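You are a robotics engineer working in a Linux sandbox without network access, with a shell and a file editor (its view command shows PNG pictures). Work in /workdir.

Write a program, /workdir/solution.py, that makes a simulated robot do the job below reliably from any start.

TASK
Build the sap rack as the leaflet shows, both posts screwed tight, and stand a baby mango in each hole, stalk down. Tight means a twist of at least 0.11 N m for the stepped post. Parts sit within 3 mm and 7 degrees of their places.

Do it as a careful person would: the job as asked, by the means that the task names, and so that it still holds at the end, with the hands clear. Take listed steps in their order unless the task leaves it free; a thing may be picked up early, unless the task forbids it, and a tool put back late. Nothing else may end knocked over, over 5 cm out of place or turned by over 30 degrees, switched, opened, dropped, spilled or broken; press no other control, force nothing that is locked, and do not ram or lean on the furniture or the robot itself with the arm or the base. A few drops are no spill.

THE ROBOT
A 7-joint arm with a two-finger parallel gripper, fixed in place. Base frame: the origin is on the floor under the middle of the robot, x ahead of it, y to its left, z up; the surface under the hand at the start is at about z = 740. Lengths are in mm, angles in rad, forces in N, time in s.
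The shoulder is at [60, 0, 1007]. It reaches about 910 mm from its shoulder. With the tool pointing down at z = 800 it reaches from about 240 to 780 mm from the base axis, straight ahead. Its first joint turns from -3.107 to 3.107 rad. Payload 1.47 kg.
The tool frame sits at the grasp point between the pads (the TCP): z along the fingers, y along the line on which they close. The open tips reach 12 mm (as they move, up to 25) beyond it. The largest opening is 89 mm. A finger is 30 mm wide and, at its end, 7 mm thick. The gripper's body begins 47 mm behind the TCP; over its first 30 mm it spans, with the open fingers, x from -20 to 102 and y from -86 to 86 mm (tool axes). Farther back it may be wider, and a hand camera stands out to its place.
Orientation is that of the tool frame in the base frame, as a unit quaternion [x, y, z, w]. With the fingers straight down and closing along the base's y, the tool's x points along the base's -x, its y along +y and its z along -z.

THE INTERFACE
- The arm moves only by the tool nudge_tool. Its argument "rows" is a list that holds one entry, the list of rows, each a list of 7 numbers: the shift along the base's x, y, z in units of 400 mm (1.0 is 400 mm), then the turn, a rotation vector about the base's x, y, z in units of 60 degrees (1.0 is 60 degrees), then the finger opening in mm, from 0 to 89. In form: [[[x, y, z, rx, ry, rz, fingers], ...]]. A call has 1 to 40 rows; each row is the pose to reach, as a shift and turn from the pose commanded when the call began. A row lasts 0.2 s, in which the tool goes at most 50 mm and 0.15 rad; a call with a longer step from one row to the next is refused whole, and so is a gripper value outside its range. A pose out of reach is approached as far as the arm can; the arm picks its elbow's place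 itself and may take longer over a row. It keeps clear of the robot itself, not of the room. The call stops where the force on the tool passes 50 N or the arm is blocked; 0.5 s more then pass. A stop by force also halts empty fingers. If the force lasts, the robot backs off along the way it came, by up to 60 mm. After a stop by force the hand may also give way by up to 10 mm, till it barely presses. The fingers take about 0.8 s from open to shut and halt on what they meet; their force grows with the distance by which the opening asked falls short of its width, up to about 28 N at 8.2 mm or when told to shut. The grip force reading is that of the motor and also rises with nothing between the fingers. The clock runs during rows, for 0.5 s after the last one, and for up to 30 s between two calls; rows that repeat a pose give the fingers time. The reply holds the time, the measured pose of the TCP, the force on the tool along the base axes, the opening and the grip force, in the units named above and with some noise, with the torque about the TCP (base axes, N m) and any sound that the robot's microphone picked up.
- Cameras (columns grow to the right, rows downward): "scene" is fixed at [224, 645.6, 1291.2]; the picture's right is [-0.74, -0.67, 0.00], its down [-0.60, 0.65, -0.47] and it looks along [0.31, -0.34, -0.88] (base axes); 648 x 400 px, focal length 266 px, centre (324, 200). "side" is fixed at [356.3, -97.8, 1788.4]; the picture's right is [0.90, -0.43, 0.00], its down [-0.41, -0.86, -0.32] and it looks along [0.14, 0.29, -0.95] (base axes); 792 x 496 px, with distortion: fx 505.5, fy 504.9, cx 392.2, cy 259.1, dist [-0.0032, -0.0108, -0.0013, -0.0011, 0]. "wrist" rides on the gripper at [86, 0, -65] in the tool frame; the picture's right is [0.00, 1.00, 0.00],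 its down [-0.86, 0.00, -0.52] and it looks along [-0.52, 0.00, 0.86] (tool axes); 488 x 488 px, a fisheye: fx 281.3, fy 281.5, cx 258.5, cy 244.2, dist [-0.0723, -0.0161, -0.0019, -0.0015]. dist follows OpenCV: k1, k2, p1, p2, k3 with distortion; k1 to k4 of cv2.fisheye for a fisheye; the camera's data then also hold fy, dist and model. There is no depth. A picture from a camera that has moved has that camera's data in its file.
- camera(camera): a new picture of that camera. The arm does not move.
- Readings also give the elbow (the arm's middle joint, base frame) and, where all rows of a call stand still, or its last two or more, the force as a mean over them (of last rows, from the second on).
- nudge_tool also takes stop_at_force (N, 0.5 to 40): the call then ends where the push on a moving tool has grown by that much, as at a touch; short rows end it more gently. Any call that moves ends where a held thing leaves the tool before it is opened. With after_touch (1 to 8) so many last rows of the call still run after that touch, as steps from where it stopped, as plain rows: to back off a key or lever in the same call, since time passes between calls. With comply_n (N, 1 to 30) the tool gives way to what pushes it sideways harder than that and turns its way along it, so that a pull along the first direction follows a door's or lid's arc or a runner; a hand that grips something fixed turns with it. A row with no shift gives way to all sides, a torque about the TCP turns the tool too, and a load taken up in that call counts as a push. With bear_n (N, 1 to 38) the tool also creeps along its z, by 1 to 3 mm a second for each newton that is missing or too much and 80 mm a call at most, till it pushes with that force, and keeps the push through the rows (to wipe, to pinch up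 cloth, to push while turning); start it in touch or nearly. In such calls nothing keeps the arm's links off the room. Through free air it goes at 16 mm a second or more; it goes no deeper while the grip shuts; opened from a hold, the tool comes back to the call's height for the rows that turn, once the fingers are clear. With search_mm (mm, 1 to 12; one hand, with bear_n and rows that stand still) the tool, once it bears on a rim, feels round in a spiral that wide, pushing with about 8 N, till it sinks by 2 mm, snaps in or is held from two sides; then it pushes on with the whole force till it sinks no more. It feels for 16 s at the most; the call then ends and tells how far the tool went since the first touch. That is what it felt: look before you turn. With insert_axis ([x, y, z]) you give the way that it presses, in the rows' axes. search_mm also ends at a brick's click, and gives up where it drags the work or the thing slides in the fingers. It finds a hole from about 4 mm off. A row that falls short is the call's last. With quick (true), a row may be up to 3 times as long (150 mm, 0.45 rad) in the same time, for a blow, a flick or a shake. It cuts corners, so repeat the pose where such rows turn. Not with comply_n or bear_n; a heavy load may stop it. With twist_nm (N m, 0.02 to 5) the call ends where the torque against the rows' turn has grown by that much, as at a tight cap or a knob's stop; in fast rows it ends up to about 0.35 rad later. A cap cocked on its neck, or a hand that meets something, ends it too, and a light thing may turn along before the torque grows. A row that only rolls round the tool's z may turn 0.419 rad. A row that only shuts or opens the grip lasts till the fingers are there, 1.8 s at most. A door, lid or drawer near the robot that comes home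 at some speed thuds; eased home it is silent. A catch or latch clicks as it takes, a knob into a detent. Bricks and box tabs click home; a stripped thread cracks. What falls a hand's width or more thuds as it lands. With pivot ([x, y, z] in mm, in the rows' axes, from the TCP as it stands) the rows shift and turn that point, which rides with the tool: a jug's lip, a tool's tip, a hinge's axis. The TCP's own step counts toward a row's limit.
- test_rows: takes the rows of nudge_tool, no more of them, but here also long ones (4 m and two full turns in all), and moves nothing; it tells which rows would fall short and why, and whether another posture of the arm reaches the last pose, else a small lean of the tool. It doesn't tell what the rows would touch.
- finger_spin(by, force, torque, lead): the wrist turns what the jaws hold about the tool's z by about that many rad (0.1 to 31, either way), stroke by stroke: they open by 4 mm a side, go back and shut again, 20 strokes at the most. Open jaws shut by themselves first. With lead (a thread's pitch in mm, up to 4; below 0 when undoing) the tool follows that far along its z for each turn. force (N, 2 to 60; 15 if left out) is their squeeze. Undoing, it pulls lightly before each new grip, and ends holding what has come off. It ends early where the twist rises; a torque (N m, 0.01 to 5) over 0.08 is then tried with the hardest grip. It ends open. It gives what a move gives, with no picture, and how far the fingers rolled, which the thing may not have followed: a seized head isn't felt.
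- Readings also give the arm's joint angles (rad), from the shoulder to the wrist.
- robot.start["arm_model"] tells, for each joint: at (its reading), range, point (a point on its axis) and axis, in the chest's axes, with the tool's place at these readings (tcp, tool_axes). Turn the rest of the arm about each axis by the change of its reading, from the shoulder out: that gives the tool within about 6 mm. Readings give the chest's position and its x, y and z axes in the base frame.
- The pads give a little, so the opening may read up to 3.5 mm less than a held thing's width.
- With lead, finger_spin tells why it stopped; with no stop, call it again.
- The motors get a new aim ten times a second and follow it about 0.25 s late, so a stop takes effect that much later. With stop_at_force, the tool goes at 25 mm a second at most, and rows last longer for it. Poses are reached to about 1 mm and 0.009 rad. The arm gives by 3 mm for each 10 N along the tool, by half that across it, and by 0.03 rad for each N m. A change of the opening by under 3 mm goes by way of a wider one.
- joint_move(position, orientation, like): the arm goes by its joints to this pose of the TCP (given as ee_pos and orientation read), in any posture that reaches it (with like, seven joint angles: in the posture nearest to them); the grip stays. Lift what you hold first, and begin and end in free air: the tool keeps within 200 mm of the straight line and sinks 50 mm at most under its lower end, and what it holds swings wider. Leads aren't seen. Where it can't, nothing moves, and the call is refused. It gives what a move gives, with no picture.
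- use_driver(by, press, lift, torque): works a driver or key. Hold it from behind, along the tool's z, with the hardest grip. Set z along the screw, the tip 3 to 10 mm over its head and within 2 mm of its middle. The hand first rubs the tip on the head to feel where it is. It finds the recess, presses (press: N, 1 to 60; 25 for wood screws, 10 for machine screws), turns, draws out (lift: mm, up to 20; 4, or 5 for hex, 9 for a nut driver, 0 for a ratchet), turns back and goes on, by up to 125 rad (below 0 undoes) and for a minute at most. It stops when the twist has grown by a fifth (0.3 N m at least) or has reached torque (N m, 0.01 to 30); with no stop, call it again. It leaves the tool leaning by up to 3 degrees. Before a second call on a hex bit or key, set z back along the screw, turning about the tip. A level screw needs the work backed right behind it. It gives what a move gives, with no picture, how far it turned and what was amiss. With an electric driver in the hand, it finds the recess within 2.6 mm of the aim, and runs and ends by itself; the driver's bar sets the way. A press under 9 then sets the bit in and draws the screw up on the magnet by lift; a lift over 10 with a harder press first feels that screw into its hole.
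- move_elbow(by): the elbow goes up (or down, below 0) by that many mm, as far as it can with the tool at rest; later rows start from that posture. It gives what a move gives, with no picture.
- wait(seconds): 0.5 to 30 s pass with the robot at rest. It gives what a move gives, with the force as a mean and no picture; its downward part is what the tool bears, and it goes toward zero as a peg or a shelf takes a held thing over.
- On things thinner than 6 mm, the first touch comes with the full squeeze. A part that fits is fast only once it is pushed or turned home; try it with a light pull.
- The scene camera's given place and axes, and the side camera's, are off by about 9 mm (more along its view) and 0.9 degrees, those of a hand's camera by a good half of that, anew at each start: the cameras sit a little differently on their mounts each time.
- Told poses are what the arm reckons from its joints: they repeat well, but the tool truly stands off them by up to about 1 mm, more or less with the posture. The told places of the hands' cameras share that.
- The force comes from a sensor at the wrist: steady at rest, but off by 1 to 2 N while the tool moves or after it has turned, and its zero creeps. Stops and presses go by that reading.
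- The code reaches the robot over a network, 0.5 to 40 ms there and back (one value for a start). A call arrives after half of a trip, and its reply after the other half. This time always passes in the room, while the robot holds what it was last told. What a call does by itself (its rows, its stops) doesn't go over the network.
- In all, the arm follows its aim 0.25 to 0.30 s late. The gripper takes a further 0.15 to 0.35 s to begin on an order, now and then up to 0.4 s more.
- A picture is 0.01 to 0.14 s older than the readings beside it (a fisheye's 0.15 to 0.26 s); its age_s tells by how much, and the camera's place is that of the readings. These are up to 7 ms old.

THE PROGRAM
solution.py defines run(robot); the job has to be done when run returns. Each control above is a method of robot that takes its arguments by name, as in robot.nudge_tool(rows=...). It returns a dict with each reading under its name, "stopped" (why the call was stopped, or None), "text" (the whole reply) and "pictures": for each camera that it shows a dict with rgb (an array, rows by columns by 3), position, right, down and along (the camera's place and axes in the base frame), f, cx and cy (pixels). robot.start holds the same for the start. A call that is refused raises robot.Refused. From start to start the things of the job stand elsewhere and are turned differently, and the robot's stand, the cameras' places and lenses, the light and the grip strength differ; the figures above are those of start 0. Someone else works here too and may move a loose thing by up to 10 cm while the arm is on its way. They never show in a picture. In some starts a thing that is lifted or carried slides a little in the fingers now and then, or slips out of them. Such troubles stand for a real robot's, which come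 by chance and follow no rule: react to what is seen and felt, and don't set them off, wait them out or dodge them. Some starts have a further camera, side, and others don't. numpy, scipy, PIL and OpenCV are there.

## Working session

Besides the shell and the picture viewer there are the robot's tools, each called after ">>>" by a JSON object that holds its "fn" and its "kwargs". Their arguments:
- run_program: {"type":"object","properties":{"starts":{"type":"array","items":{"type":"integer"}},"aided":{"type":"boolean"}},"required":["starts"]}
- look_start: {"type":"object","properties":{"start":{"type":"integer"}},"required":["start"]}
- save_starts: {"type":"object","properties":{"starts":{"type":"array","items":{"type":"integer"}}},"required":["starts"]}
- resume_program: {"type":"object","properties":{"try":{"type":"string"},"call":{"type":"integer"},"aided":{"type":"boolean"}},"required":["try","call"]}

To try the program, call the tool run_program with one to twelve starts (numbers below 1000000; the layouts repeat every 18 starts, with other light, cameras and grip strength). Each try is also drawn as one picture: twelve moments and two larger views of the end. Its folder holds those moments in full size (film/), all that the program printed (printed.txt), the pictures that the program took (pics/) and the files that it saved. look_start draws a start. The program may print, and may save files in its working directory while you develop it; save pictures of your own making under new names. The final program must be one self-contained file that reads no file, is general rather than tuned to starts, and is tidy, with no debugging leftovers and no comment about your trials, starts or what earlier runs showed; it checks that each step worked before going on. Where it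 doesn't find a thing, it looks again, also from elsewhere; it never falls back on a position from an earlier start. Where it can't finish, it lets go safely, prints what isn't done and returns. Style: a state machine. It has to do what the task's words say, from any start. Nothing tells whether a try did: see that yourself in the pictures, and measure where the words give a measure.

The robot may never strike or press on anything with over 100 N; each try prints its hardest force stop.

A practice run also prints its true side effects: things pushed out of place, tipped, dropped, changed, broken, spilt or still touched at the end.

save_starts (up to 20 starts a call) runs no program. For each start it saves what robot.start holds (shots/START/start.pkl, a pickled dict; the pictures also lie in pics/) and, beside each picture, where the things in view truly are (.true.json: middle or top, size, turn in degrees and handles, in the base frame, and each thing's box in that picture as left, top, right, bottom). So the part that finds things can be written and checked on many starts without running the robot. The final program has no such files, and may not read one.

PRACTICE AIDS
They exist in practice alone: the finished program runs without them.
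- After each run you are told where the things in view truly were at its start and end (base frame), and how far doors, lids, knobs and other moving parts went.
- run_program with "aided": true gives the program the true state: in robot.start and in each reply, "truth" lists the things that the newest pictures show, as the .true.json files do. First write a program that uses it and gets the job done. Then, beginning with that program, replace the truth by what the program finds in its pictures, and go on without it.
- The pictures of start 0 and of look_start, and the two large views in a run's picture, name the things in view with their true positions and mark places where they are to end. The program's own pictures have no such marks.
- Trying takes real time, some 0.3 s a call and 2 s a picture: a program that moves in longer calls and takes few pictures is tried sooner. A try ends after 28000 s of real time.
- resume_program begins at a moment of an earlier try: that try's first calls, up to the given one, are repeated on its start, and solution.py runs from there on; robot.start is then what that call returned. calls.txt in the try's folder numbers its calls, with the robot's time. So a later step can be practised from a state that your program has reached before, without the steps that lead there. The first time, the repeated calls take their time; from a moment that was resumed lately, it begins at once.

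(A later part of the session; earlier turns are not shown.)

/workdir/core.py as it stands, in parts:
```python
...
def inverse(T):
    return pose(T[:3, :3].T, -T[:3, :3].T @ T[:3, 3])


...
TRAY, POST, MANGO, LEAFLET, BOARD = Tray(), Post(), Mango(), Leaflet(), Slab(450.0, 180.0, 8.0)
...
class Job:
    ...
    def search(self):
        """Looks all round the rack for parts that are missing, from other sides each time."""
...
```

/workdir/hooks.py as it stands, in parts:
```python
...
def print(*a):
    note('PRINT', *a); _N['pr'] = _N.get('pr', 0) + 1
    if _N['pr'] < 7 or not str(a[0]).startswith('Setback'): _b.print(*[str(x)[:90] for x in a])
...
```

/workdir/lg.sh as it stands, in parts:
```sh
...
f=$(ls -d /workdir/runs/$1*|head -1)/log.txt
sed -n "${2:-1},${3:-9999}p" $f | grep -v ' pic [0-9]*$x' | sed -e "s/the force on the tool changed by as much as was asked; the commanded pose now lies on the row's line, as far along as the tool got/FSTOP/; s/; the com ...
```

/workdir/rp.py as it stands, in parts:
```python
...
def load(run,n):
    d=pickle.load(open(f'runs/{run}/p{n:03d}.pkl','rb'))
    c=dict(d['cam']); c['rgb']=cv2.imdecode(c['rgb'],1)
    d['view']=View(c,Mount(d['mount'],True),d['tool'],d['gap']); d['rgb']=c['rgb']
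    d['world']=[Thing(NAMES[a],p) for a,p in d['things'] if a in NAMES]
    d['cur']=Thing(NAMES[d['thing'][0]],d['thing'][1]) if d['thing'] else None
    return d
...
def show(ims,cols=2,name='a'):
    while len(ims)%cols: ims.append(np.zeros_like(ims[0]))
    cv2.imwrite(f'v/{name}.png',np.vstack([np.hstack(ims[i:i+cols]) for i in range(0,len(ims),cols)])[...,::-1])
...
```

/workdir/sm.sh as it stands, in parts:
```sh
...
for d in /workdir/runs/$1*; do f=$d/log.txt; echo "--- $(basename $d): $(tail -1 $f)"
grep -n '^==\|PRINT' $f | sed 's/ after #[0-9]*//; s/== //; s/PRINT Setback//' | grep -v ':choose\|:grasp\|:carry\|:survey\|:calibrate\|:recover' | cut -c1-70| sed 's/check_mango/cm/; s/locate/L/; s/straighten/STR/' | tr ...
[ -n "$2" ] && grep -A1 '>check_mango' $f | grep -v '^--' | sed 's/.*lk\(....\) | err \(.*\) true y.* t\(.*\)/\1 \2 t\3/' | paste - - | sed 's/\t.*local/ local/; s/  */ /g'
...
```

>>> {"fn": "run_program", "kwargs": {"starts": [769662,519895,820659,232331,898009,253629,237305,982347], "aided": true}}

```text
start 769662: the program ran to its end; ended at 846 s after 406 calls; force stops 0; side effects: none; picture: runs/034_start769662/film.png
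truly, at the start (base frame, mm): rest rail middle [428.0, 202.0, 765.0], turned -45.0 degrees; guide rail middle [601.0, 375.0, 765.0], turned -45.0 degrees; baby mango middle [353.0, 604.0, 771.0], turned -37.0 degrees; baby mango middle [233.0, 555.0, 771.0], turned 50.0 degrees; baby mango middle [201.0, 432.0, 771.0], turned 127.0 degrees; baby mango middle [824.0, 121.0, 771.0], turned 140.0 degrees; baby mango middle [686.0, -25.0, 771.0], turned -57.0 degrees; stepped post middle [460.0, 656.0, 791.0], turned 76.0 degrees; stepped post middle [734.0, 109.0, 799.0], turned -45.0 degrees
truly, at the end (base frame, mm): rest rail middle [485.0, 250.0, 770.0], turned -45.0 degrees; guide rail middle [601.0, 375.0, 765.0], turned -45.0 degrees; baby mango middle [353.0, 604.0, 771.0], turned -37.0 degrees; baby mango middle [234.0, 555.0, 771.0], turned 50.0 degrees; baby mango middle [201.0, 432.0, 771.0], turned 127.0 degrees; baby mango middle [824.0, 121.0, 771.0], turned 140.0 degrees; baby mango middle [686.0, -25.0, 771.0], turned -57.0 degrees; stepped post middle [362.0, 429.0, 803.0], turned 64.0 degrees; stepped post middle [657.0, 135.0, 803.0], turned -42.0 degrees; drip tray middle [510.0, 282.0, 756.0], turned -45.0 degrees; sap rack board middle [509.0, 283.0, 749.0], turned -45.0 degrees; sap rack leaflet middle [744.0, 534.0, 873.0], turned -36.0 degrees
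INJECT rest rail -34
Setback: dropped.
Setback: the rest rail is caught.
Setback: the rest rail is caught.
Setback: the rest rail is caught.
Setback: the rest rail is caught.
Not done. Still to be put in place: rest rail, guide rail, baby mango, baby mango, baby mango, baby mango, baby mango

start 519895: the program ran to its end; ended at 1218 s after 555 calls; force stops 0; side effects: rack high was dropped, not set down; rack low was dropped, not set down; picture: runs/034_start519895/film.png
truly, at the start (base frame, mm): rest rail middle [428.0, 131.0, 765.0], turned -45.0 degrees; guide rail middle [601.0, 304.0, 765.0], turned -45.0 degrees; baby mango middle [353.0, 534.0, 771.0], turned -37.0 degrees; baby mango middle [233.0, 484.0, 771.0], turned 50.0 degrees; baby mango middle [201.0, 361.0, 771.0], turned 127.0 degrees; baby mango middle [824.0, 50.0, 771.0], turned 140.0 degrees; baby mango middle [686.0, -96.0, 771.0], turned -57.0 degrees; stepped post middle [322.0, 150.0, 799.0], turned -154.0 degrees; stepped post middle [576.0, -95.0, 799.0], turned -177.0 degrees; drip tray middle [509.0, 212.0, 756.0], turned -45.0 degrees; sap rack board middle [509.0, 212.0, 749.0], turned -45.0 degrees
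truly, at the end (base frame, mm): rest rail middle [511.0, 215.0, 783.0], turned -45.0 degrees; guide rail middle [557.0, 254.0, 779.0], turned -45.0 degrees; baby mango middle [353.0, 533.0, 771.0], turned -37.0 degrees; baby mango middle [233.0, 484.0, 771.0], turned 50.0 degrees; baby mango middle [201.0, 361.0, 771.0], turned 127.0 degrees; baby mango middle [824.0, 50.0, 771.0], turned 140.0 degrees; baby mango middle [686.0, -96.0, 771.0], turned -57.0 degrees; stepped post middle [364.0, 362.0, 803.0], turned -136.0 degrees; stepped post middle [659.0, 68.0, 803.0], turned -162.0 degrees; drip tray middle [511.0, 215.0, 756.0], turned -45.0 degrees; sap rack board middle [509.0, 212.0, 749.0], turned -45.0 degrees; sap rack leaflet middle [768.0, 388.0, 873.0], turned -41.0 degrees
INJECT rest rail -34
Setback: dropped.
INJECT rest rail -43
Setback: dropped.
Setback: the rest rail does not go down to its place.
Setback: the rest rail does not go down to its place.
INJECT guide rail 46
Not done. Still to be put in place: guide rail, baby mango, baby mango, baby mango, baby mango, baby mango

start 820659: the program ran to its end; ended at 538 s after 235 calls; force stops 0; side effects: none; picture: runs/034_start820659/film.png
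truly, at the start (base frame, mm): rest rail middle [345.0, -210.0, 765.0], turned -90.0 degrees; guide rail middle [590.0, -210.0, 765.0], turned -90.0 degrees; baby mango middle [577.0, 128.0, 771.0], turned -82.0 degrees; baby mango middle [457.0, 177.0, 771.0], turned 5.0 degrees; baby mango middle [348.0, 113.0, 771.0], turned 82.0 degrees; baby mango middle [681.0, -502.0, 763.0], turned 86.0 degrees; baby mango middle [367.0, -553.0, 771.0], turned -102.0 degrees; stepped post middle [465.0, 99.0, 799.0], turned -110.0 degrees; stepped post middle [529.0, -499.0, 799.0], turned 94.0 degrees; drip tray middle [460.0, -210.0, 756.0], turned -90.0 degrees; sap rack board middle [460.0, -210.0, 749.0], turned -90.0 degrees; sap rack leaflet middle [779.0, -169.0, 873.0], turned -86.0 degrees
truly, at the end (base frame, mm): rest rail middle [384.0, -212.0, 763.0], turned -90.0 degrees; guide rail middle [590.0, -210.0, 765.0], turned -90.0 degrees; baby mango middle [577.0, 128.0, 771.0], turned -82.0 degrees; baby mango middle [457.0, 177.0, 771.0], turned 5.0 degrees; baby mango middle [348.0, 113.0, 771.0], turned 82.0 degrees; baby mango middle [681.0, -502.0, 763.0], turned 86.0 degrees; baby mango middle [367.0, -553.0, 771.0], turned -102.0 degrees; stepped post middle [458.0, -2.0, 803.0], turned -98.0 degrees; stepped post middle [458.0, -418.0, 803.0], turned 99.0 degrees; drip tray middle [458.0, -210.0, 756.0], turned -90.0 degrees; sap rack board middle [460.0, -210.0, 749.0], turned -90.0 degrees; sap rack leaflet middle [779.0, -169.0, 873.0], turned -86.0 degrees
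INJECT rest rail -35
Setback: dropped.
Setback: the rest rail cannot be reached.
Setback: the rest rail cannot be reached.
Setback: the rest rail cannot be reached.
Setback: the rest rail cannot be reached.
Not done. Still to be put in place: rest rail, guide rail, baby mango, baby mango, baby mango, baby mango, baby mango

start 232331: the program ran to its end; ended at 1024 s after 378 calls; force stops 0; side effects: rack low on the floor; picture: runs/034_start232331/film.png
truly, at the start (base frame, mm): rest rail middle [345.0, 90.0, 765.0], turned -90.0 degrees; guide rail middle [590.0, 90.0, 765.0], turned -90.0 degrees; baby mango middle [666.0, 469.0, 765.0], turned -34.0 degrees; baby mango middle [457.0, 477.0, 771.0], turned 5.0 degrees; baby mango middle [348.0, 413.0, 771.0], turned 82.0 degrees; baby mango middle [568.0, -248.0, 771.0], turned 95.0 degrees; baby mango middle [368.0, -253.0, 771.0], turned -102.0 degrees; stepped post middle [442.0, 398.0, 799.0], turned 67.0 degrees; stepped post middle [733.0, -217.0, 791.0], turned -16.0 degrees; drip tray middle [460.0, 90.0, 756.0], turned -90.0 degrees; sap rack board middle [460.0, 90.0, 749.0], turned -90.0 degrees; sap rack leaflet middle [771.0, 40.0, 873.0], turned -85.0 degrees
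truly, at the end (base frame, mm): rest rail middle [10.0, -333.0, 9.0], turned -145.0 degrees; guide rail middle [590.0, 90.0, 765.0], turned -90.0 degrees; baby mango middle [666.0, 469.0, 765.0], turned -35.0 degrees; baby mango middle [457.0, 477.0, 771.0], turned 5.0 degrees; baby mango middle [348.0, 413.0, 771.0], turned 82.0 degrees; baby mango middle [568.0, -248.0, 771.0], turned 95.0 degrees; baby mango middle [359.0, -257.0, 772.0], turned -95.0 degrees; stepped post middle [459.0, 298.0, 803.0], turned 70.0 degrees; stepped post middle [460.0, -118.0, 803.0], turned -12.0 degrees; drip tray middle [460.0, 90.0, 756.0], turned -90.0 degrees; sap rack board middle [460.0, 90.0, 749.0], turned -90.0 degrees
INJECT rest rail -14
Setback: dropped.
Not done. Still to be put in place: rest rail, guide rail, baby mango, baby mango, baby mango, baby mango, baby mango

start 898009: the program ran to its end; ended at 857 s after 379 calls; force stops 0; side effects: none; picture: runs/034_start898009/film.png
truly, at the start (base frame, mm): rest rail middle [428.0, 202.0, 765.0], turned -45.0 degrees; guide rail middle [601.0, 375.0, 765.0], turned -45.0 degrees; baby mango middle [353.0, 604.0, 771.0], turned -37.0 degrees; baby mango middle [233.0, 555.0, 771.0], turned 50.0 degrees; baby mango middle [201.0, 432.0, 771.0], turned 127.0 degrees; baby mango middle [824.0, 121.0, 771.0], turned 140.0 degrees; baby mango middle [686.0, -25.0, 771.0], turned -57.0 degrees; stepped post middle [279.0, 458.0, 799.0], turned 45.0 degrees; stepped post middle [735.0, 28.0, 799.0], turned 25.0 degrees; drip tray middle [509.0, 283.0, 756.0], turned -45.0 degrees; sap rack board middle [509.0, 283.0, 749.0], turned -45.0 degrees
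truly, at the end (base frame, mm): rest rail middle [488.0, 260.0, 781.0], turned -45.0 degrees; guide rail middle [601.0, 375.0, 765.0], turned -45.0 degrees; baby mango middle [353.0, 604.0, 771.0], turned -37.0 degrees; baby mango middle [234.0, 555.0, 771.0], turned 50.0 degrees; baby mango middle [201.0, 432.0, 771.0], turned 127.0 degrees; baby mango middle [824.0, 121.0, 771.0], turned 140.0 degrees; baby mango middle [686.0, -25.0, 771.0], turned -57.0 degrees; stepped post middle [363.0, 429.0, 803.0], turned 33.0 degrees; stepped post middle [657.0, 135.0, 803.0], turned 41.0 degrees; drip tray middle [510.0, 282.0, 756.0], turned -45.0 degrees; sap rack board middle [509.0, 283.0, 749.0], turned -45.0 degrees; sap rack leaflet middle [788.0, 485.0, 873.0], turned -52.0 degrees
INJECT rest rail -32
Setback: dropped.
Setback: the rest rail slipped out.
Setback: the rest rail is caught.
Setback: the rest rail is caught.
Setback: the rest rail is caught.
Not done. Still to be put in place: rest rail, guide rail, baby mango, baby mango, baby mango, baby mango, baby mango

start 253629: the program ran to its end; ended at 920 s after 434 calls; force stops 0; side effects: rack high was dropped, not set down; rack low was dropped, not set down; picture: runs/034_start253629/film.png
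truly, at the start (base frame, mm): rest rail middle [227.0, 278.0, 765.0], turned 140.0 degrees; guide rail middle [424.0, 481.0, 765.0], turned -45.0 degrees; baby mango middle [176.0, 710.0, 771.0], turned -37.0 degrees; baby mango middle [57.0, 661.0, 771.0], turned 50.0 degrees; baby mango middle [24.0, 538.0, 771.0], turned 127.0 degrees; baby mango middle [647.0, 227.0, 771.0], turned 140.0 degrees; baby mango middle [510.0, 81.0, 771.0], turned -57.0 degrees; stepped post middle [121.0, 786.0, 799.0], turned 72.0 degrees; stepped post middle [614.0, 163.0, 799.0], turned -88.0 degrees; drip tray middle [332.0, 389.0, 756.0], turned -45.0 degrees; sap rack board middle [332.0, 389.0, 749.0], turned -45.0 degrees
truly, at the end (base frame, mm): rest rail middle [343.0, 401.0, 783.0], turned 135.0 degrees; guide rail middle [392.0, 451.0, 771.0], turned -45.0 degrees; baby mango middle [176.0, 710.0, 771.0], turned -37.0 degrees; baby mango middle [57.0, 661.0, 771.0], turned 50.0 degrees; baby mango middle [24.0, 538.0, 771.0], turned 127.0 degrees; baby mango middle [648.0, 227.0, 771.0], turned 140.0 degrees; baby mango middle [510.0, 81.0, 771.0], turned -57.0 degrees; stepped post middle [197.0, 549.0, 803.0], turned 29.0 degrees; stepped post middle [490.0, 254.0, 803.0], turned -71.0 degrees; drip tray middle [344.0, 401.0, 756.0], turned -45.0 degrees; sap rack board middle [332.0, 389.0, 749.0], turned -45.0 degrees; sap rack leaflet middle [494.0, 692.0, 873.0], turned -50.0 degrees
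INJECT rest rail -49
Setback: dropped.
INJECT rest rail -27
Setback: dropped.
Setback: the robot refused a move (it found no way there; nothing moved).
INJECT guide rail 55
Not done. Still to be put in place: guide rail, baby mango, baby mango, baby mango, baby mango, baby mango

start 237305: the program ran to its end; ended at 720 s after 305 calls; force stops 0; side effects: none; picture: runs/034_start237305/film.png
truly, at the start (base frame, mm): rest rail middle [345.0, -60.0, 765.0], turned -90.0 degrees; guide rail middle [590.0, -60.0, 765.0], turned -90.0 degrees; baby mango middle [666.0, 328.0, 765.0], turned -42.0 degrees; baby mango middle [457.0, 327.0, 771.0], turned 5.0 degrees; baby mango middle [348.0, 263.0, 771.0], turned 82.0 degrees; baby mango middle [667.0, -372.0, 763.0], turned -113.0 degrees; baby mango middle [368.0, -403.0, 771.0], turned -102.0 degrees; stepped post middle [469.0, 261.0, 799.0], turned -152.0 degrees; stepped post middle [403.0, -506.0, 799.0], turned 49.0 degrees; drip tray middle [460.0, -60.0, 756.0], turned -90.0 degrees; sap rack board middle [460.0, -60.0, 749.0], turned -90.0 degrees; sap rack leaflet middle [785.0, -24.0, 873.0], turned -95.0 degrees
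truly, at the end (base frame, mm): rest rail middle [315.0, 303.0, 776.0], turned -88.0 degrees; guide rail middle [590.0, -60.0, 765.0], turned -90.0 degrees; baby mango middle [666.0, 328.0, 765.0], turned -42.0 degrees; baby mango middle [457.0, 327.0, 771.0], turned 5.0 degrees; baby mango middle [348.0, 263.0, 771.0], turned 83.0 degrees; baby mango middle [667.0, -372.0, 763.0], turned -113.0 degrees; baby mango middle [368.0, -403.0, 771.0], turned -102.0 degrees; stepped post middle [460.0, 147.0, 803.0], turned -149.0 degrees; stepped post middle [458.0, -269.0, 803.0], turned 52.0 degrees
Setback: the stepped post cannot be brought to its place.
INJECT rest rail -33
Setback: dropped.
Setback: the rest rail cannot be reached.
Setback: the rest rail cannot be reached.
Setback: the rest rail cannot be reached.
Not done. Still to be put in place: rest rail, guide rail, baby mango, baby mango, baby mango, baby mango, baby mango

start 982347: the program ran to its end; ended at 879 s after 404 calls; force stops 0; side effects: none; picture: runs/034_start982347/film.png
truly, at the start (base frame, mm): rest rail middle [345.0, -60.0, 765.0], turned -90.0 degrees; guide rail middle [590.0, -60.0, 765.0], turned -90.0 degrees; baby mango middle [577.0, 278.0, 771.0], turned -82.0 degrees; baby mango middle [457.0, 327.0, 771.0], turned 5.0 degrees; baby mango middle [348.0, 263.0, 771.0], turned 82.0 degrees; baby mango middle [568.0, -398.0, 771.0], turned 95.0 degrees; baby mango middle [368.0, -403.0, 771.0], turned -102.0 degrees; stepped post middle [286.0, 151.0, 799.0], turned 5.0 degrees; stepped post middle [482.0, -479.0, 799.0], turned -50.0 degrees; drip tray middle [460.0, -60.0, 756.0], turned -90.0 degrees; sap rack board middle [460.0, -60.0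, 749.0], turned -90.0 degrees; sap rack leaflet middle [782.0, 19.0, 873.0], turned -96.0 degrees
truly, at the end (base frame, mm): rest rail middle [419.0, -63.0, 769.0], turned 90.0 degrees; guide rail middle [590.0, -60.0, 765.0], turned -90.0 degrees; baby mango middle [577.0, 278.0, 771.0], turned -82.0 degrees; baby mango middle [457.0, 327.0, 771.0], turned 5.0 degrees; baby mango middle [348.0, 263.0, 771.0], turned 82.0 degrees; baby mango middle [568.0, -398.0, 771.0], turned 95.0 degrees; baby mango middle [368.0, -403.0, 771.0], turned -102.0 degrees; stepped post middle [460.0, 147.0, 803.0], turned -22.0 degrees; stepped post middle [459.0, -269.0, 803.0], turned -19.0 degrees; drip tray middle [460.0, -61.0, 756.0], turned -90.0 degrees; sap rack board middle [460.0, -60.0, 749.0], turned -90.0 degrees; sap rack leaflet middle [782.0, 19.0, 873.0], turned -96.0 degrees
INJECT rest rail -44
Setback: dropped.
INJECT rest rail -44
Setback: dropped.
Setback: the rest rail is caught.
Setback: the rest rail is caught.
Not done. Still to be put in place: rest rail, guide rail, baby mango, baby mango, baby mango, baby mango, baby mango
```

```bash
cd /workdir; for d in runs/034*; do echo "--- $d $(tail -1 $d/log.txt)"; grep -A16 '^== find_dropped' $d/log.txt | grep -c xxx >/dev/null; grep 'INJECT\|>locate. rail\|>locate . rail\|turn_over\|set_down\|heard\|>check . rail\|Setback\|== search' $d/log.txt | grep -v 'Setback: dropped' | sed 's/ *>locate . rail.*lk/L /; s/| err.*true y[-0-9]*//; s/ *>check . rail.*lk/CHECK /; s/PRINT //; s/ after #[0-9]*//; s/.*#\([0-9]*\).*heard.*: \(.*\)}/\1\2/; s/Setback: //' | tr '\n' ';' | cut -c1-900; echo; done
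```

```text
--- runs/034_start232331 END 378 calls 89 pics 1 setbacks cpu 353
L 0.97  t0;INJECT rest rail -14;L 0.97  t176;== set_down;L 0.98  t180;== turn_over;227'thud';L 0.00  t174;L 0.99  t174;== turn_over;258'thud, thud';L 0.05  t0;== search;== search;== search;== search;== search;== search;

--- runs/034_start237305 END 305 calls 71 pics 12 setbacks cpu 125
the stepped post cannot be brought to its place.;L 0.99  t0;INJECT rest rail -33;L 0.94  t176;== set_down;L 0.98  t180;== turn_over;L 0.00  t90;L 0.98  t90;the rest rail cannot be reached.;L 0.98  t90;the rest rail cannot be reached.;L 0.97  t90;the rest rail cannot be reached.;L 0.96  t90;the rest rail cannot be reached.;L 0.95  t90;the rest rail cannot be reached.;L 0.97  t90;the rest rail cannot be reached.;L 0.97  t90;the rest rail cannot be reached.;L 0.96  t90;the rest rail cannot be reached.;L 1.00  t90;the rest rail cannot be reached.;L 0.95  t90;the rest rail cannot be reached.;

--- runs/034_start253629 END 434 calls 93 pics 12 setbacks cpu 183
== set_down;L 0.92  t15;INJECT rest rail -49;L 0.89  t21;INJECT rest rail -27;235'thud';L 0.94  t171;== turn_over;288'thud';L 0.94  t11;the robot refused a move (it found no way there; nothing moved).;L 0.00  t11;L 0.95  t11;CHECK 0.93  t0;L 1.00  t0;INJECT guide rail 55;L 1.00  t9;the guide rail cannot be reached.;L 0.95  t9;the guide rail cannot be reached.;L 0.98  t9;the guide rail cannot be reached.;L 0.92  t9;the guide rail cannot be reached.;L 1.00  t9;the guide rail cannot be reached.;L 0.91  t9;the guide rail cannot be reached.;L 0.99  t9;the guide rail cannot be reached.;L 1.00  t9;the guide rail cannot be reached.;

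--- runs/034_start519895 END 555 calls 106 pics 12 setbacks cpu 246
L 0.96  t0;INJECT rest rail -34;L 0.98  t176;== set_down;L 0.95  t180;== turn_over;L 0.98  t0;INJECT rest rail -43;238'thud';L 0.93  t23;the rest rail does not go down to its place.;the rest rail does not go down to its place.;the rest rail does not go down to its place.;L 0.23  t176;L 0.98  t176;== set_down;the rest rail slipped out.;L 0.98  t171;== turn_over;L 0.97  t0;CHECK 0.92  t0;L 1.00  t0;INJECT guide rail 46;L 0.97  t38;the guide rail cannot be reached.;L 0.95  t38;the guide rail cannot be reached.;L 0.97  t38;the guide rail cannot be reached.;L 0.96  t38;the guide rail cannot be reached.;L 0.96  t38;the guide rail cannot be reached.;

--- runs/034_start769662 END 406 calls 85 pics 12 setbacks cpu 122
== set_down;L 0.96  t0;INJECT rest rail -34;L 0.96  t19;the rest rail is caught.;L 0.82  t19;the rest rail is caught.;L 0.93  t19;the rest rail is caught.;L 0.97  t19;the rest rail is caught.;L 0.91  t19;the rest rail is caught.;L 0.93  t19;the rest rail is caught.;L 0.90  t19;the rest rail is caught.;L 0.88  t19;the rest rail is caught.;L 0.97  t19;the rest rail is caught.;L 0.93  t19;the rest rail is caught.;L 0.81  t19;the rest rail is caught.;

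--- runs/034_start820659 END 235 calls 57 pics 12 setbacks cpu 105
L 0.99  t0;INJECT rest rail -35;L 0.95  t176;the rest rail cannot be reached.;L 0.93  t176;the rest rail cannot be reached.;L 0.92  t176;the rest rail cannot be reached.;L 0.94  t176;the rest rail cannot be reached.;L 0.97  t176;the rest rail cannot be reached.;L 0.98  t176;the rest rail cannot be reached.;L 0.93  t176;the rest rail cannot be reached.;L 0.95  t176;the rest rail cannot be reached.;L 0.94  t176;the rest rail cannot be reached.;L 0.92  t176;the rest rail cannot be reached.;L 0.97  t176;the rest rail cannot be reached.;

--- runs/034_start898009 END 379 calls 83 pics 12 setbacks cpu 170
L 1.00  t0;INJECT rest rail -32;L 0.88  t21;the rest rail slipped out.;L 0.68  t67;the rest rail is caught.;L 0.89  t63;the rest rail is caught.;L 0.90  t63;the rest rail is caught.;L 0.91  t63;the rest rail is caught.;L 0.87  t63;the rest rail is caught.;L 0.84  t63;the rest rail is caught.;L 0.97  t63;the rest rail is caught.;L 0.93  t63;the rest rail is caught.;L 0.90  t63;the rest rail is caught.;L 0.91  t63;the rest rail is caught.;

--- runs/034_start982347 END 404 calls 85 pics 12 setbacks cpu 142
L 0.99  t0;INJECT rest rail -44;L 0.96  t26;INJECT rest rail -44;200'thud';L 0.84  t20;the rest rail is caught.;L 0.93  t19;the rest rail is caught.;L 0.95  t19;the rest rail is caught.;L 0.83  t19;the rest rail is caught.;L 0.89  t18;the rest rail is caught.;L 0.83  t19;the rest rail is caught.;L 0.90  t19;the rest rail is caught.;L 0.86  t19;the rest rail is caught.;L 0.88  t19;the rest rail is caught.;L 0.92  t19;the rest rail is caught.;
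```

```bash
cd /workdir; for r in 232331 237305 253629 519895; do echo "--- $r"; f=runs/034_start$r/log.txt; grep -B4 -A9 '^== turn_over' $f | grep -v ' pic \|^== locate\|joint_' | sed -e "s/the force on the tool changed by as much as was asked; the commanded pose now lies on the row's line, as far along as the tool got/FSTOP/; s/{'stop_at_force': \([0-9.]*\)}/sf\1/; s/  */ /g; s/nudge_ //" | cut -c1-140; done
```

```text
--- 232331
 #215 t514 [334.9 277.3 776.4] F[-0.1 0.1 0.1] g68.0/0.0 sf5 
 #216 t516 [334.9 277.3 776.5] F[-0.1 0. 0.2] g55.9/10.3 
 >grasp t rail [335.2 91.6 763.7] y-90.0 e-0.1 lk0.98 | err [ 0.2 0.6 -1.3] true y90 t180
== turn_over after #217
 #218 t544 [ 335.2 -132.2 1210. ] F[ 0.1 0.4 -1. ] g55.9/10.4 sf8 
 #219 t551 [ 334.7 359.9 1210.6] F[-1.3 -0.3 0.4] g55.9/10.5 
 #220 t552 [ 334.4 359.8 1208.9] F[-0.2 -0.1 0. ] g55.9/10.5 sf2.5 stopped in row 3: FSTOP 
 #221 t563 [ 335.5 141.7 1162.3] F[ 0.6 0.3 -0.8] g55.9/10.8 sf12 stopped in row 13: FSTOP 
 #222 t566 [ 336. 95. 1161.2] F[ 0.3 0. -0.3] g55.9/10.6 sf12 stopped in row 6: FSTOP 
 #223 t570 [ 336.5 30.2 1144.6] F[ 0.5 -0.4 -0.4] g55.9/9.9 sf12 stopped in row 10: FSTOP 
 #224 t572 [ 336.8 -4.4 1137.7] F[-0.1 0.2 -1.2] g55.9/10.0 sf12 stopped in row 9: FSTOP 
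 #225 t575 [ 337.2 -33.3 1126.1] F[-0.1 0. -1.3] g55.9/10.0 sf12 stopped in row 10: FSTOP 
 #226 t576 [ 337.1 -33.4 1121.7] F[ 0.1 -0.2 0.1] g55.9/10.2 sf2.5 stopped in row 5: FSTOP 
--
 #251 t644 [ 241.3 -351.9 768. ] F[ 0.2 -0.2 0. ] g67.6/0.0 sf5 
 #252 t646 [ 241.3 -351.9 768. ] F[ 0.1 -0.1 -0.1] g55.9/11.7 
 >grasp t rail [ 289.8 -172.1 757.1] y75.3 e1.7 lk0.99 | err [-0.2 0.9 -0.9] true y-105 t174
== turn_over after #253
 #254 t674 [ 346. 44.7 1209.4] F[-0.4 0.1 -0.9] g55.9/11.1 sf8 
 #255 t682 [ 220.3 -432. 1210.1] F[ 1.3 0.6 -1.6] g55.9/11.6 
 #256 t690 [ 219.9 -432. 1140.1] F[ 0.2 0. -1.1] g55.9/11.1 sf2.5 
 #257 t712 [330.7 -12.2 892.6] F[-1.3 -0.4 0.2] g51.6/0.1 sf12 stopped in row 30: the held thing left the tool; the commanded pose is now th
 #258 t716 [330.7 -13.1 868.2] F[-0.2 0. 0.2] g51.6/0.1 sf2.5 {'heard': 'thud, thud'}
 #259 t718 [330.7 -13.1 868.2] F[-0. -0.1 0.2] g67.6/0.1 
 #260 t720 [330.5 -12.1 972.3] F[0.2 0. 0.1] g67.6/0.0 
 #261 t722 [330.5 -12. 972.2] F[0. 0. 0.1] g88.3/0.1 
--- 237305
 #219 t520 [ 335.6 -247.5 778.4] F[ 0.2 -0.1 -0.3] g67.6/0.1 sf5 
 #220 t522 [ 335.6 -247.5 778.5] F[ 0.2 0. -0.1] g55.9/17.0 
 >grasp t rail [336. -61.9 765.3] y90.0 e-0.1 lk0.98 | err [ 1. -0.9 0.3] true y-90 t180
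== turn_over after #221
 #222 t550 [ 336.3 161.8 1209.2] F[-0.2 -0.2 -1. ] g55.9/16.2 sf8 
 #223 t558 [ 335.3 -330.8 1210. ] F[ 0. 0.2 -0.6] g55.9/16.3 
 #224 t566 [ 335.9 -331.1 1140.7] F[ 0.1 0.1 -1.3] g55.9/16.6 sf2.5 
 #225 t592 [336.4 124.7 785.4] F[ 1.1 -0.9 1.6] g55.9/16.7 sf12 
 #226 t595 [335.7 124.2 771.7] F[0.1 0.4 2.6] g55.9/16.4 sf2.5 stopped in row 11: FSTOP 
 #227 t596 [336. 124.4 771.8] F[0.1 0. 0.3] g67.6/0.0 
 #228 t599 [335.7 124.8 865.8] F[-0.1 0. 0. ] g67.6/0.1 
 #229 t600 [335.7 124.8 865.8] F[-0.1 0. -0. ] g88.8/0.0 
--- 253629
 #276 t625 [136.3 457.4 780. ] F[ 0. -0.3 0.1] g68.0/0.1 sf5 
 #277 t627 [136.3 457.3 779.9] F[ 0.2 -0.2 -0. ] g55.9/11.6 
 >grasp t rail [266.9 324.3 761.2] y135.4 e-0.1 lk0.94 | err [-0.1 0.3 0.2] true y-45 t171
== turn_over after #278
 #279 t655 [ 426.3 165.7 1210.3] F[-0.3 0.2 -0.9] g55.9/10.9 sf8 
 #280 t662 [ 77.7 516.1 1209.6] F[-0.6 0. -0.1] g55.9/11.4 
 #281 t670 [ 77.9 516.2 1143.3] F[-0.2 0.5 -0.1] g55.9/11.1 sf2.5 stopped in row 37: FSTOP 
 #282 t672 [ 96.2 497.7 1151.3] F[ 0.1 0.3 -0.3] g55.9/11.0 sf12 stopped in row 3: FSTOP 
 #283 t675 [ 117.5 475.9 1158.8] F[ 0.4 -0.1 0.3] g55.9/12.0 sf12 stopped in row 4: FSTOP 
 #284 t678 [ 156.7 435.6 1162.1] F[-0.1 -0.1 -0.9] g55.9/11.7 sf12 stopped in row 5: FSTOP 
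 #285 t683 [ 226. 368.5 1154.7] F[ 0.1 0. -1.2] g55.9/11.4 sf12 stopped in row 8: FSTOP 
 #286 t690 [ 311.3 283. 1115.8] F[-0.1 0.6 -1.3] g55.9/11.0 sf12 stopped in row 13: FSTOP 
 #287 t691 [ 311.2 283.3 1114.1] F[-0.2 -0.5 -0.2] g55.9/11.3 sf2.5 stopped in row 3: FSTOP 
--- 519895
 #201 t485 [289.4 255.5 777.3] F[-0.1 0.3 0.2] g67.6/0.0 sf5 
 #202 t486 [289.6 255.6 777.4] F[-0.2 0.2 0.1] g56.0/12.7 
 >grasp t rail [420.5 124.1 764.2] y135.0 e0.0 lk0.95 | err [-0.5 0.1 -0.8] true y-45 t180
== turn_over after #203
 #204 t515 [ 578. -35. 1209.4] F[-0.2 -0.3 -1. ] g56.0/12.3 sf8 
 #205 t522 [ 230.6 315.2 1210. ] F[-0.2 -0.2 -0.7] g56.0/12.3 
 #206 t528 [ 230.3 315.1 1161.8] F[-0.3 0.2 0.1] g56.0/12.3 sf2.5 stopped in row 27: FSTOP 
 #207 t531 [ 256.3 288.8 1167.9] F[ 0.1 -0.2 0.1] g56.0/12.5 sf12 stopped in row 4: FSTOP 
 #208 t536 [ 328.6 218. 1162.6] F[ 0. -0.1 -0.4] g56.0/12.9 sf12 stopped in row 7: FSTOP 
 #209 t558 [553.3 -7.6 788.1] F[ 0.3 -0.9 4. ] g56.0/12.5 sf12 
 #210 t560 [552.9 -7.2 787. ] F[ 0.6 -0.4 0.4] g56.0/13.0 sf2.5 stopped in row 3: FSTOP 
 #211 t561 [552. -7.6 787.1] F[-0.1 0.3 0.1] g67.6/0.1 
 #212 t564 [553. -6.7 867.9] F[ 0.3 -0.2 -0.1] g67.6/0.0 
--
 #436 t975 [284.2 251.2 776. ] F[-0.6 -0.1 0.3] g68.0/0.1 sf5 
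 #437 t977 [284.2 251.2 776.1] F[-0.2 0.1 0.4] g56.0/11.7 
 >grasp t rail [417.6 122.4 760. ] y135.3 e0.1 lk0.98 | err [-0.4 0.4 -1. ] true y135 t171
== turn_over after #438
 #439 t1006 [ 576.5 -34.9 1210.5] F[ 0.1 -0.6 -0.9] g56.0/12.4 sf8 
 #440 t1013 [ 224.5 310.1 1209.2] F[ 0. -0.3 -0.9] g56.0/12.0 
 #441 t1018 [ 224.7 310.3 1171.8] F[-0.1 -0.2 0.3] g56.0/12.2 sf2.5 stopped in row 21: FSTOP 
 #442 t1045 [549.7 -9.5 787.4] F[-1. -0.6 4.5] g56.0/12.5 sf12 
 #443 t1046 [550.1 -9.7 785. ] F[-0.4 -0.3 1.3] g56.0/11.9 sf2.5 stopped in row 4: FSTOP 
 #444 t1048 [549.7 -8.6 784.8] F[ 0. -0.3 0. ] g67.6/0.1 
 #445 t1050 [549.2 -9.9 867.5] F[-0.1 -0.4 -0.4] g67.6/0.0 
 #446 t1051 [549.2 -10. 867.4] F[ 0.1 -0.4 -0.1] g88.8/0.0 
```

```bash
cd /workdir; for r in 769662 898009; do echo "--- $r"; f=runs/034_start$r/log.txt; grep -B14 'is caught\|slipped out' $f | grep -v ' pic \|^== locate\|joint_' | sed -e "s/the force on the tool changed by as much as was asked; the commanded pose now lies on the row's line, as far along as the tool got/FSTOP/; s/{'stop_at_force': \([0-9.]*\)}/sf\1/; s/  */ /g; s/nudge_ //" | cut -c1-140 | head -28; done; cat > t54.py <<'E'
from rp import *
import re
ims=[]
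for r in (769662,898009,820659,253629,519895,237305):
    run=f'034_start{r}'; L=open(f'runs/{run}/log.txt').read().split('\n'); i=[k for k,l in enumerate(L) if '>locate' in l][-1]
    ns=[int(m.group(1)) for x in L[i-8:i] for m in [re.search(r'pic (\d+)',x)] if m][-2:]
    D=[load(run,n) for n in ns]; d=D[-1]; tray=[w for w in d['world'] if w.shape is TRAY][0]; c=d['cur']; l=inverse(tray.pose)@c.pose
    print(r,c.shape.name,l[:3,3],'axis',np.round(l[:3,2],2).tolist(),'x',np.round(l[:3,0],2).tolist()); ims.append(d['rgb'])
show(ims,3)
E
python3 t54.py
```

```text
--- 769662
 >locate t rail [481.1 253.2 768.3] y135.0 e-0.1 lk0.96 | err [ 0.1 -0.8 -1.7] true y-45 t19
 plan cost 6.6 slant 0 roll 18 cam True pull None
== grasp after #199
 #200 t485 [516.8 187.3 945.6] F[-0.3 -0.1 0.4] g67.7/0.1 
 #204 t491 [500.8 272.6 851.9] F[ 0.5 0. -0.1] g67.7/0.1 sf5 
 #207 t497 [485. 257.9 786.1] F[-0.2 -0.6 0.3] g67.7/0.1 sf5 
 #208 t500 [485.1 257.8 787. ] F[-2. -1.4 2.4] g55.9/28.0 
 #209 t501 [485.2 257.8 790.2] F[-2.2 -1.7 -1.4] g55.9/27.6 sf4.5 stopped in row 4: FSTOP 
 #210 t503 [486.3 259.5 790.1] F[-1. -0.7 -0. ] g68.5/0.2 
 #211 t506 [513.2 285.2 905.8] F[ 0. -0.3 -0.2] g68.5/0.1 
 >grasp t rail [481.3 253.3 771. ] y135.0 e-0.2 lk0.96 | err [0.3 0.3 1. ] true y-45 t19
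PRINT Setback: the rest rail is caught.
--
 #219 t518 [335.8 333.8 875.6] F[-0.1 0.2 0.1] g68.1/0.1 
 #226 t530 [502.8 273.3 851.9] F[-0.3 -0.2 0.2] g68.1/0.1 sf5 
 #229 t537 [486.3 258. 786.7] F[-0.1 0.1 -0.3] g68.1/0.1 sf5 
 #230 t539 [485.9 257.6 787.2] F[-1.6 -1.1 0.6] g55.9/27.8 
 #231 t540 [486.6 257.1 789.2] F[-2. -1.9 -0.7] g55.9/27.5 sf4.5 stopped in row 4: FSTOP 
 #232 t542 [487.5 259. 790. ] F[-0.8 -0.5 -0. ] g68.5/0.0 
 #233 t545 [515.4 286.8 904.3] F[-0.2 -0.4 0.4] g68.5/0.0 
 >grasp t rail [482.4 252.5 770.6] y135.0 e-0.1 lk0.82 | err [ 1.4 -0.5 0.6] true y-45 t19
PRINT Setback: the rest rail is caught.
--
 >locate t rail [482. 252.4 767.5] y135.1 e-0.3 lk0.93 | err [ 1. -0.6 -2.5] true y-45 t19
 plan cost 8.9 slant 0 roll 18 cam False pull None
== grasp after #240
 #241 t553 [488.3 263.9 961.9] F[-0.7 0.3 0.7] g68.1/0.0 
 #245 t560 [528.3 245.2 851.4] F[0.2 0.4 0. ] g68.1/0.1 sf5 
--- 898009
 #166 t449 [489.8 256.6 960.3] F[ 0.1 0.1 -0.3] g67.6/0.2 
 #170 t456 [499.7 273.2 852.5] F[0. 0. 0.] g67.6/0.1 sf5 
 #173 t463 [484. 255.3 787.1] F[ 0. -0.1 0. ] g67.6/0.0 sf5 
 #174 t464 [484. 255.4 787.2] F[0. 0.1 0. ] g56.0/28.2 
 #175 t467 [487.8 259.2 799.9] F[ 0.1 -0.1 -0.1] g3.5/25.6 sf4.5 stopped in row 5: the held thing left the tool; the commanded pose is now t
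 #176 t469 [514.7 286.6 905.3] F[-0.2 -0.1 -1.4] g3.5/25.5 
 >grasp t rail [479. 251. 769.1] y135.0 e-0.1 lk0.88 | err [ -11. -12. -118.9] true y-45 t19
== carry after #176
 >see_in_hand t rail [509.6 282.1 886.8] y135.1 e-0.1 lk0.88 | err [19.6 19.1 -1.2] true y-45 t19
 inhand [ 0.4 0.1 28.3] [-0.2 -0.2 0. ]
PRINT Setback: the rest rail slipped out.
--
 >locate t rail [484.1 262. 780.7] y135.0 e0.2 lk0.68 | err [-4.9 1. -0.3] true y-45 t67
 plan cost 19.5 slant 90 roll -28 cam False pull None
== grasp after #196
 #197 t528 [429.9 303.9 962. ] F[-0.3 -0.4 1.5] g31.9/0.0 
 #201 t534 [517.2 296.1 873.3] F[ 0.1 -0.1 0. ] g31.9/0.1 sf5 
 #204 t541 [495.4 274.1 811.5] F[-0.2 0. 0. ] g31.9/0.0 sf5 
 #205 t543 [495.5 274.1 811.6] F[-0.3 -0.2 0. ] g18.0/27.8 
 #206 t544 [495.5 274.1 812.9] F[-2. -1.2 0.1] g18.0/27.8 sf4.5 stopped in row 3: FSTOP 
 #207 t546 [495.9 275.2 813. ] F[-0.6 -0.5 0.1] g31.9/0.1 
 #208 t549 [536.6 313.4 922.9] F[0. 0. 0.] g31.9/0.1 
 >grasp t rail [483.9 262.4 782.2] y135.0 e-0.1 lk0.68 | err [-4.1 2.4 1.2] true y-45 t63
PRINT Setback: the rest rail is caught.
--
 >locate t rail [485.1 260.6 777.4] y135.3 e-1.5 lk0.89 | err [-2.9 0.6 -3.6] true y-45 t63
 plan cost 21.0 slant 90 roll 28 cam False pull None
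== grasp after #215
769662 rest rail [  4.6 -43.4  14.1] axis [-0.0, 0.32, 0.95] x [-1.0, 0.0, -0.0]
898009 rest rail [  2.7 -22.9  30.1] axis [0.0, -0.88, 0.47] x [-1.0, -0.0, -0.0]
820659 rest rail [  1.7 -74.3  23.3] axis [0.0, -0.06, -1.0] x [-1.0, -0.01, 0.0]
253629 guide rail [-1.8 68.1 14. ] axis [0.0, 0.15, 0.99] x [-1.0, -0.0, 0.0]
519895 guide rail [ 5.1 53.7 23.4] axis [0.0, 0.61, 0.79] x [-1.0, 0.0, 0.0]
237305 rest rail [-365.3 -154.4   26.1] axis [-0.05, 1.0, 0.0] x [-1.0, -0.05, -0.0]
```

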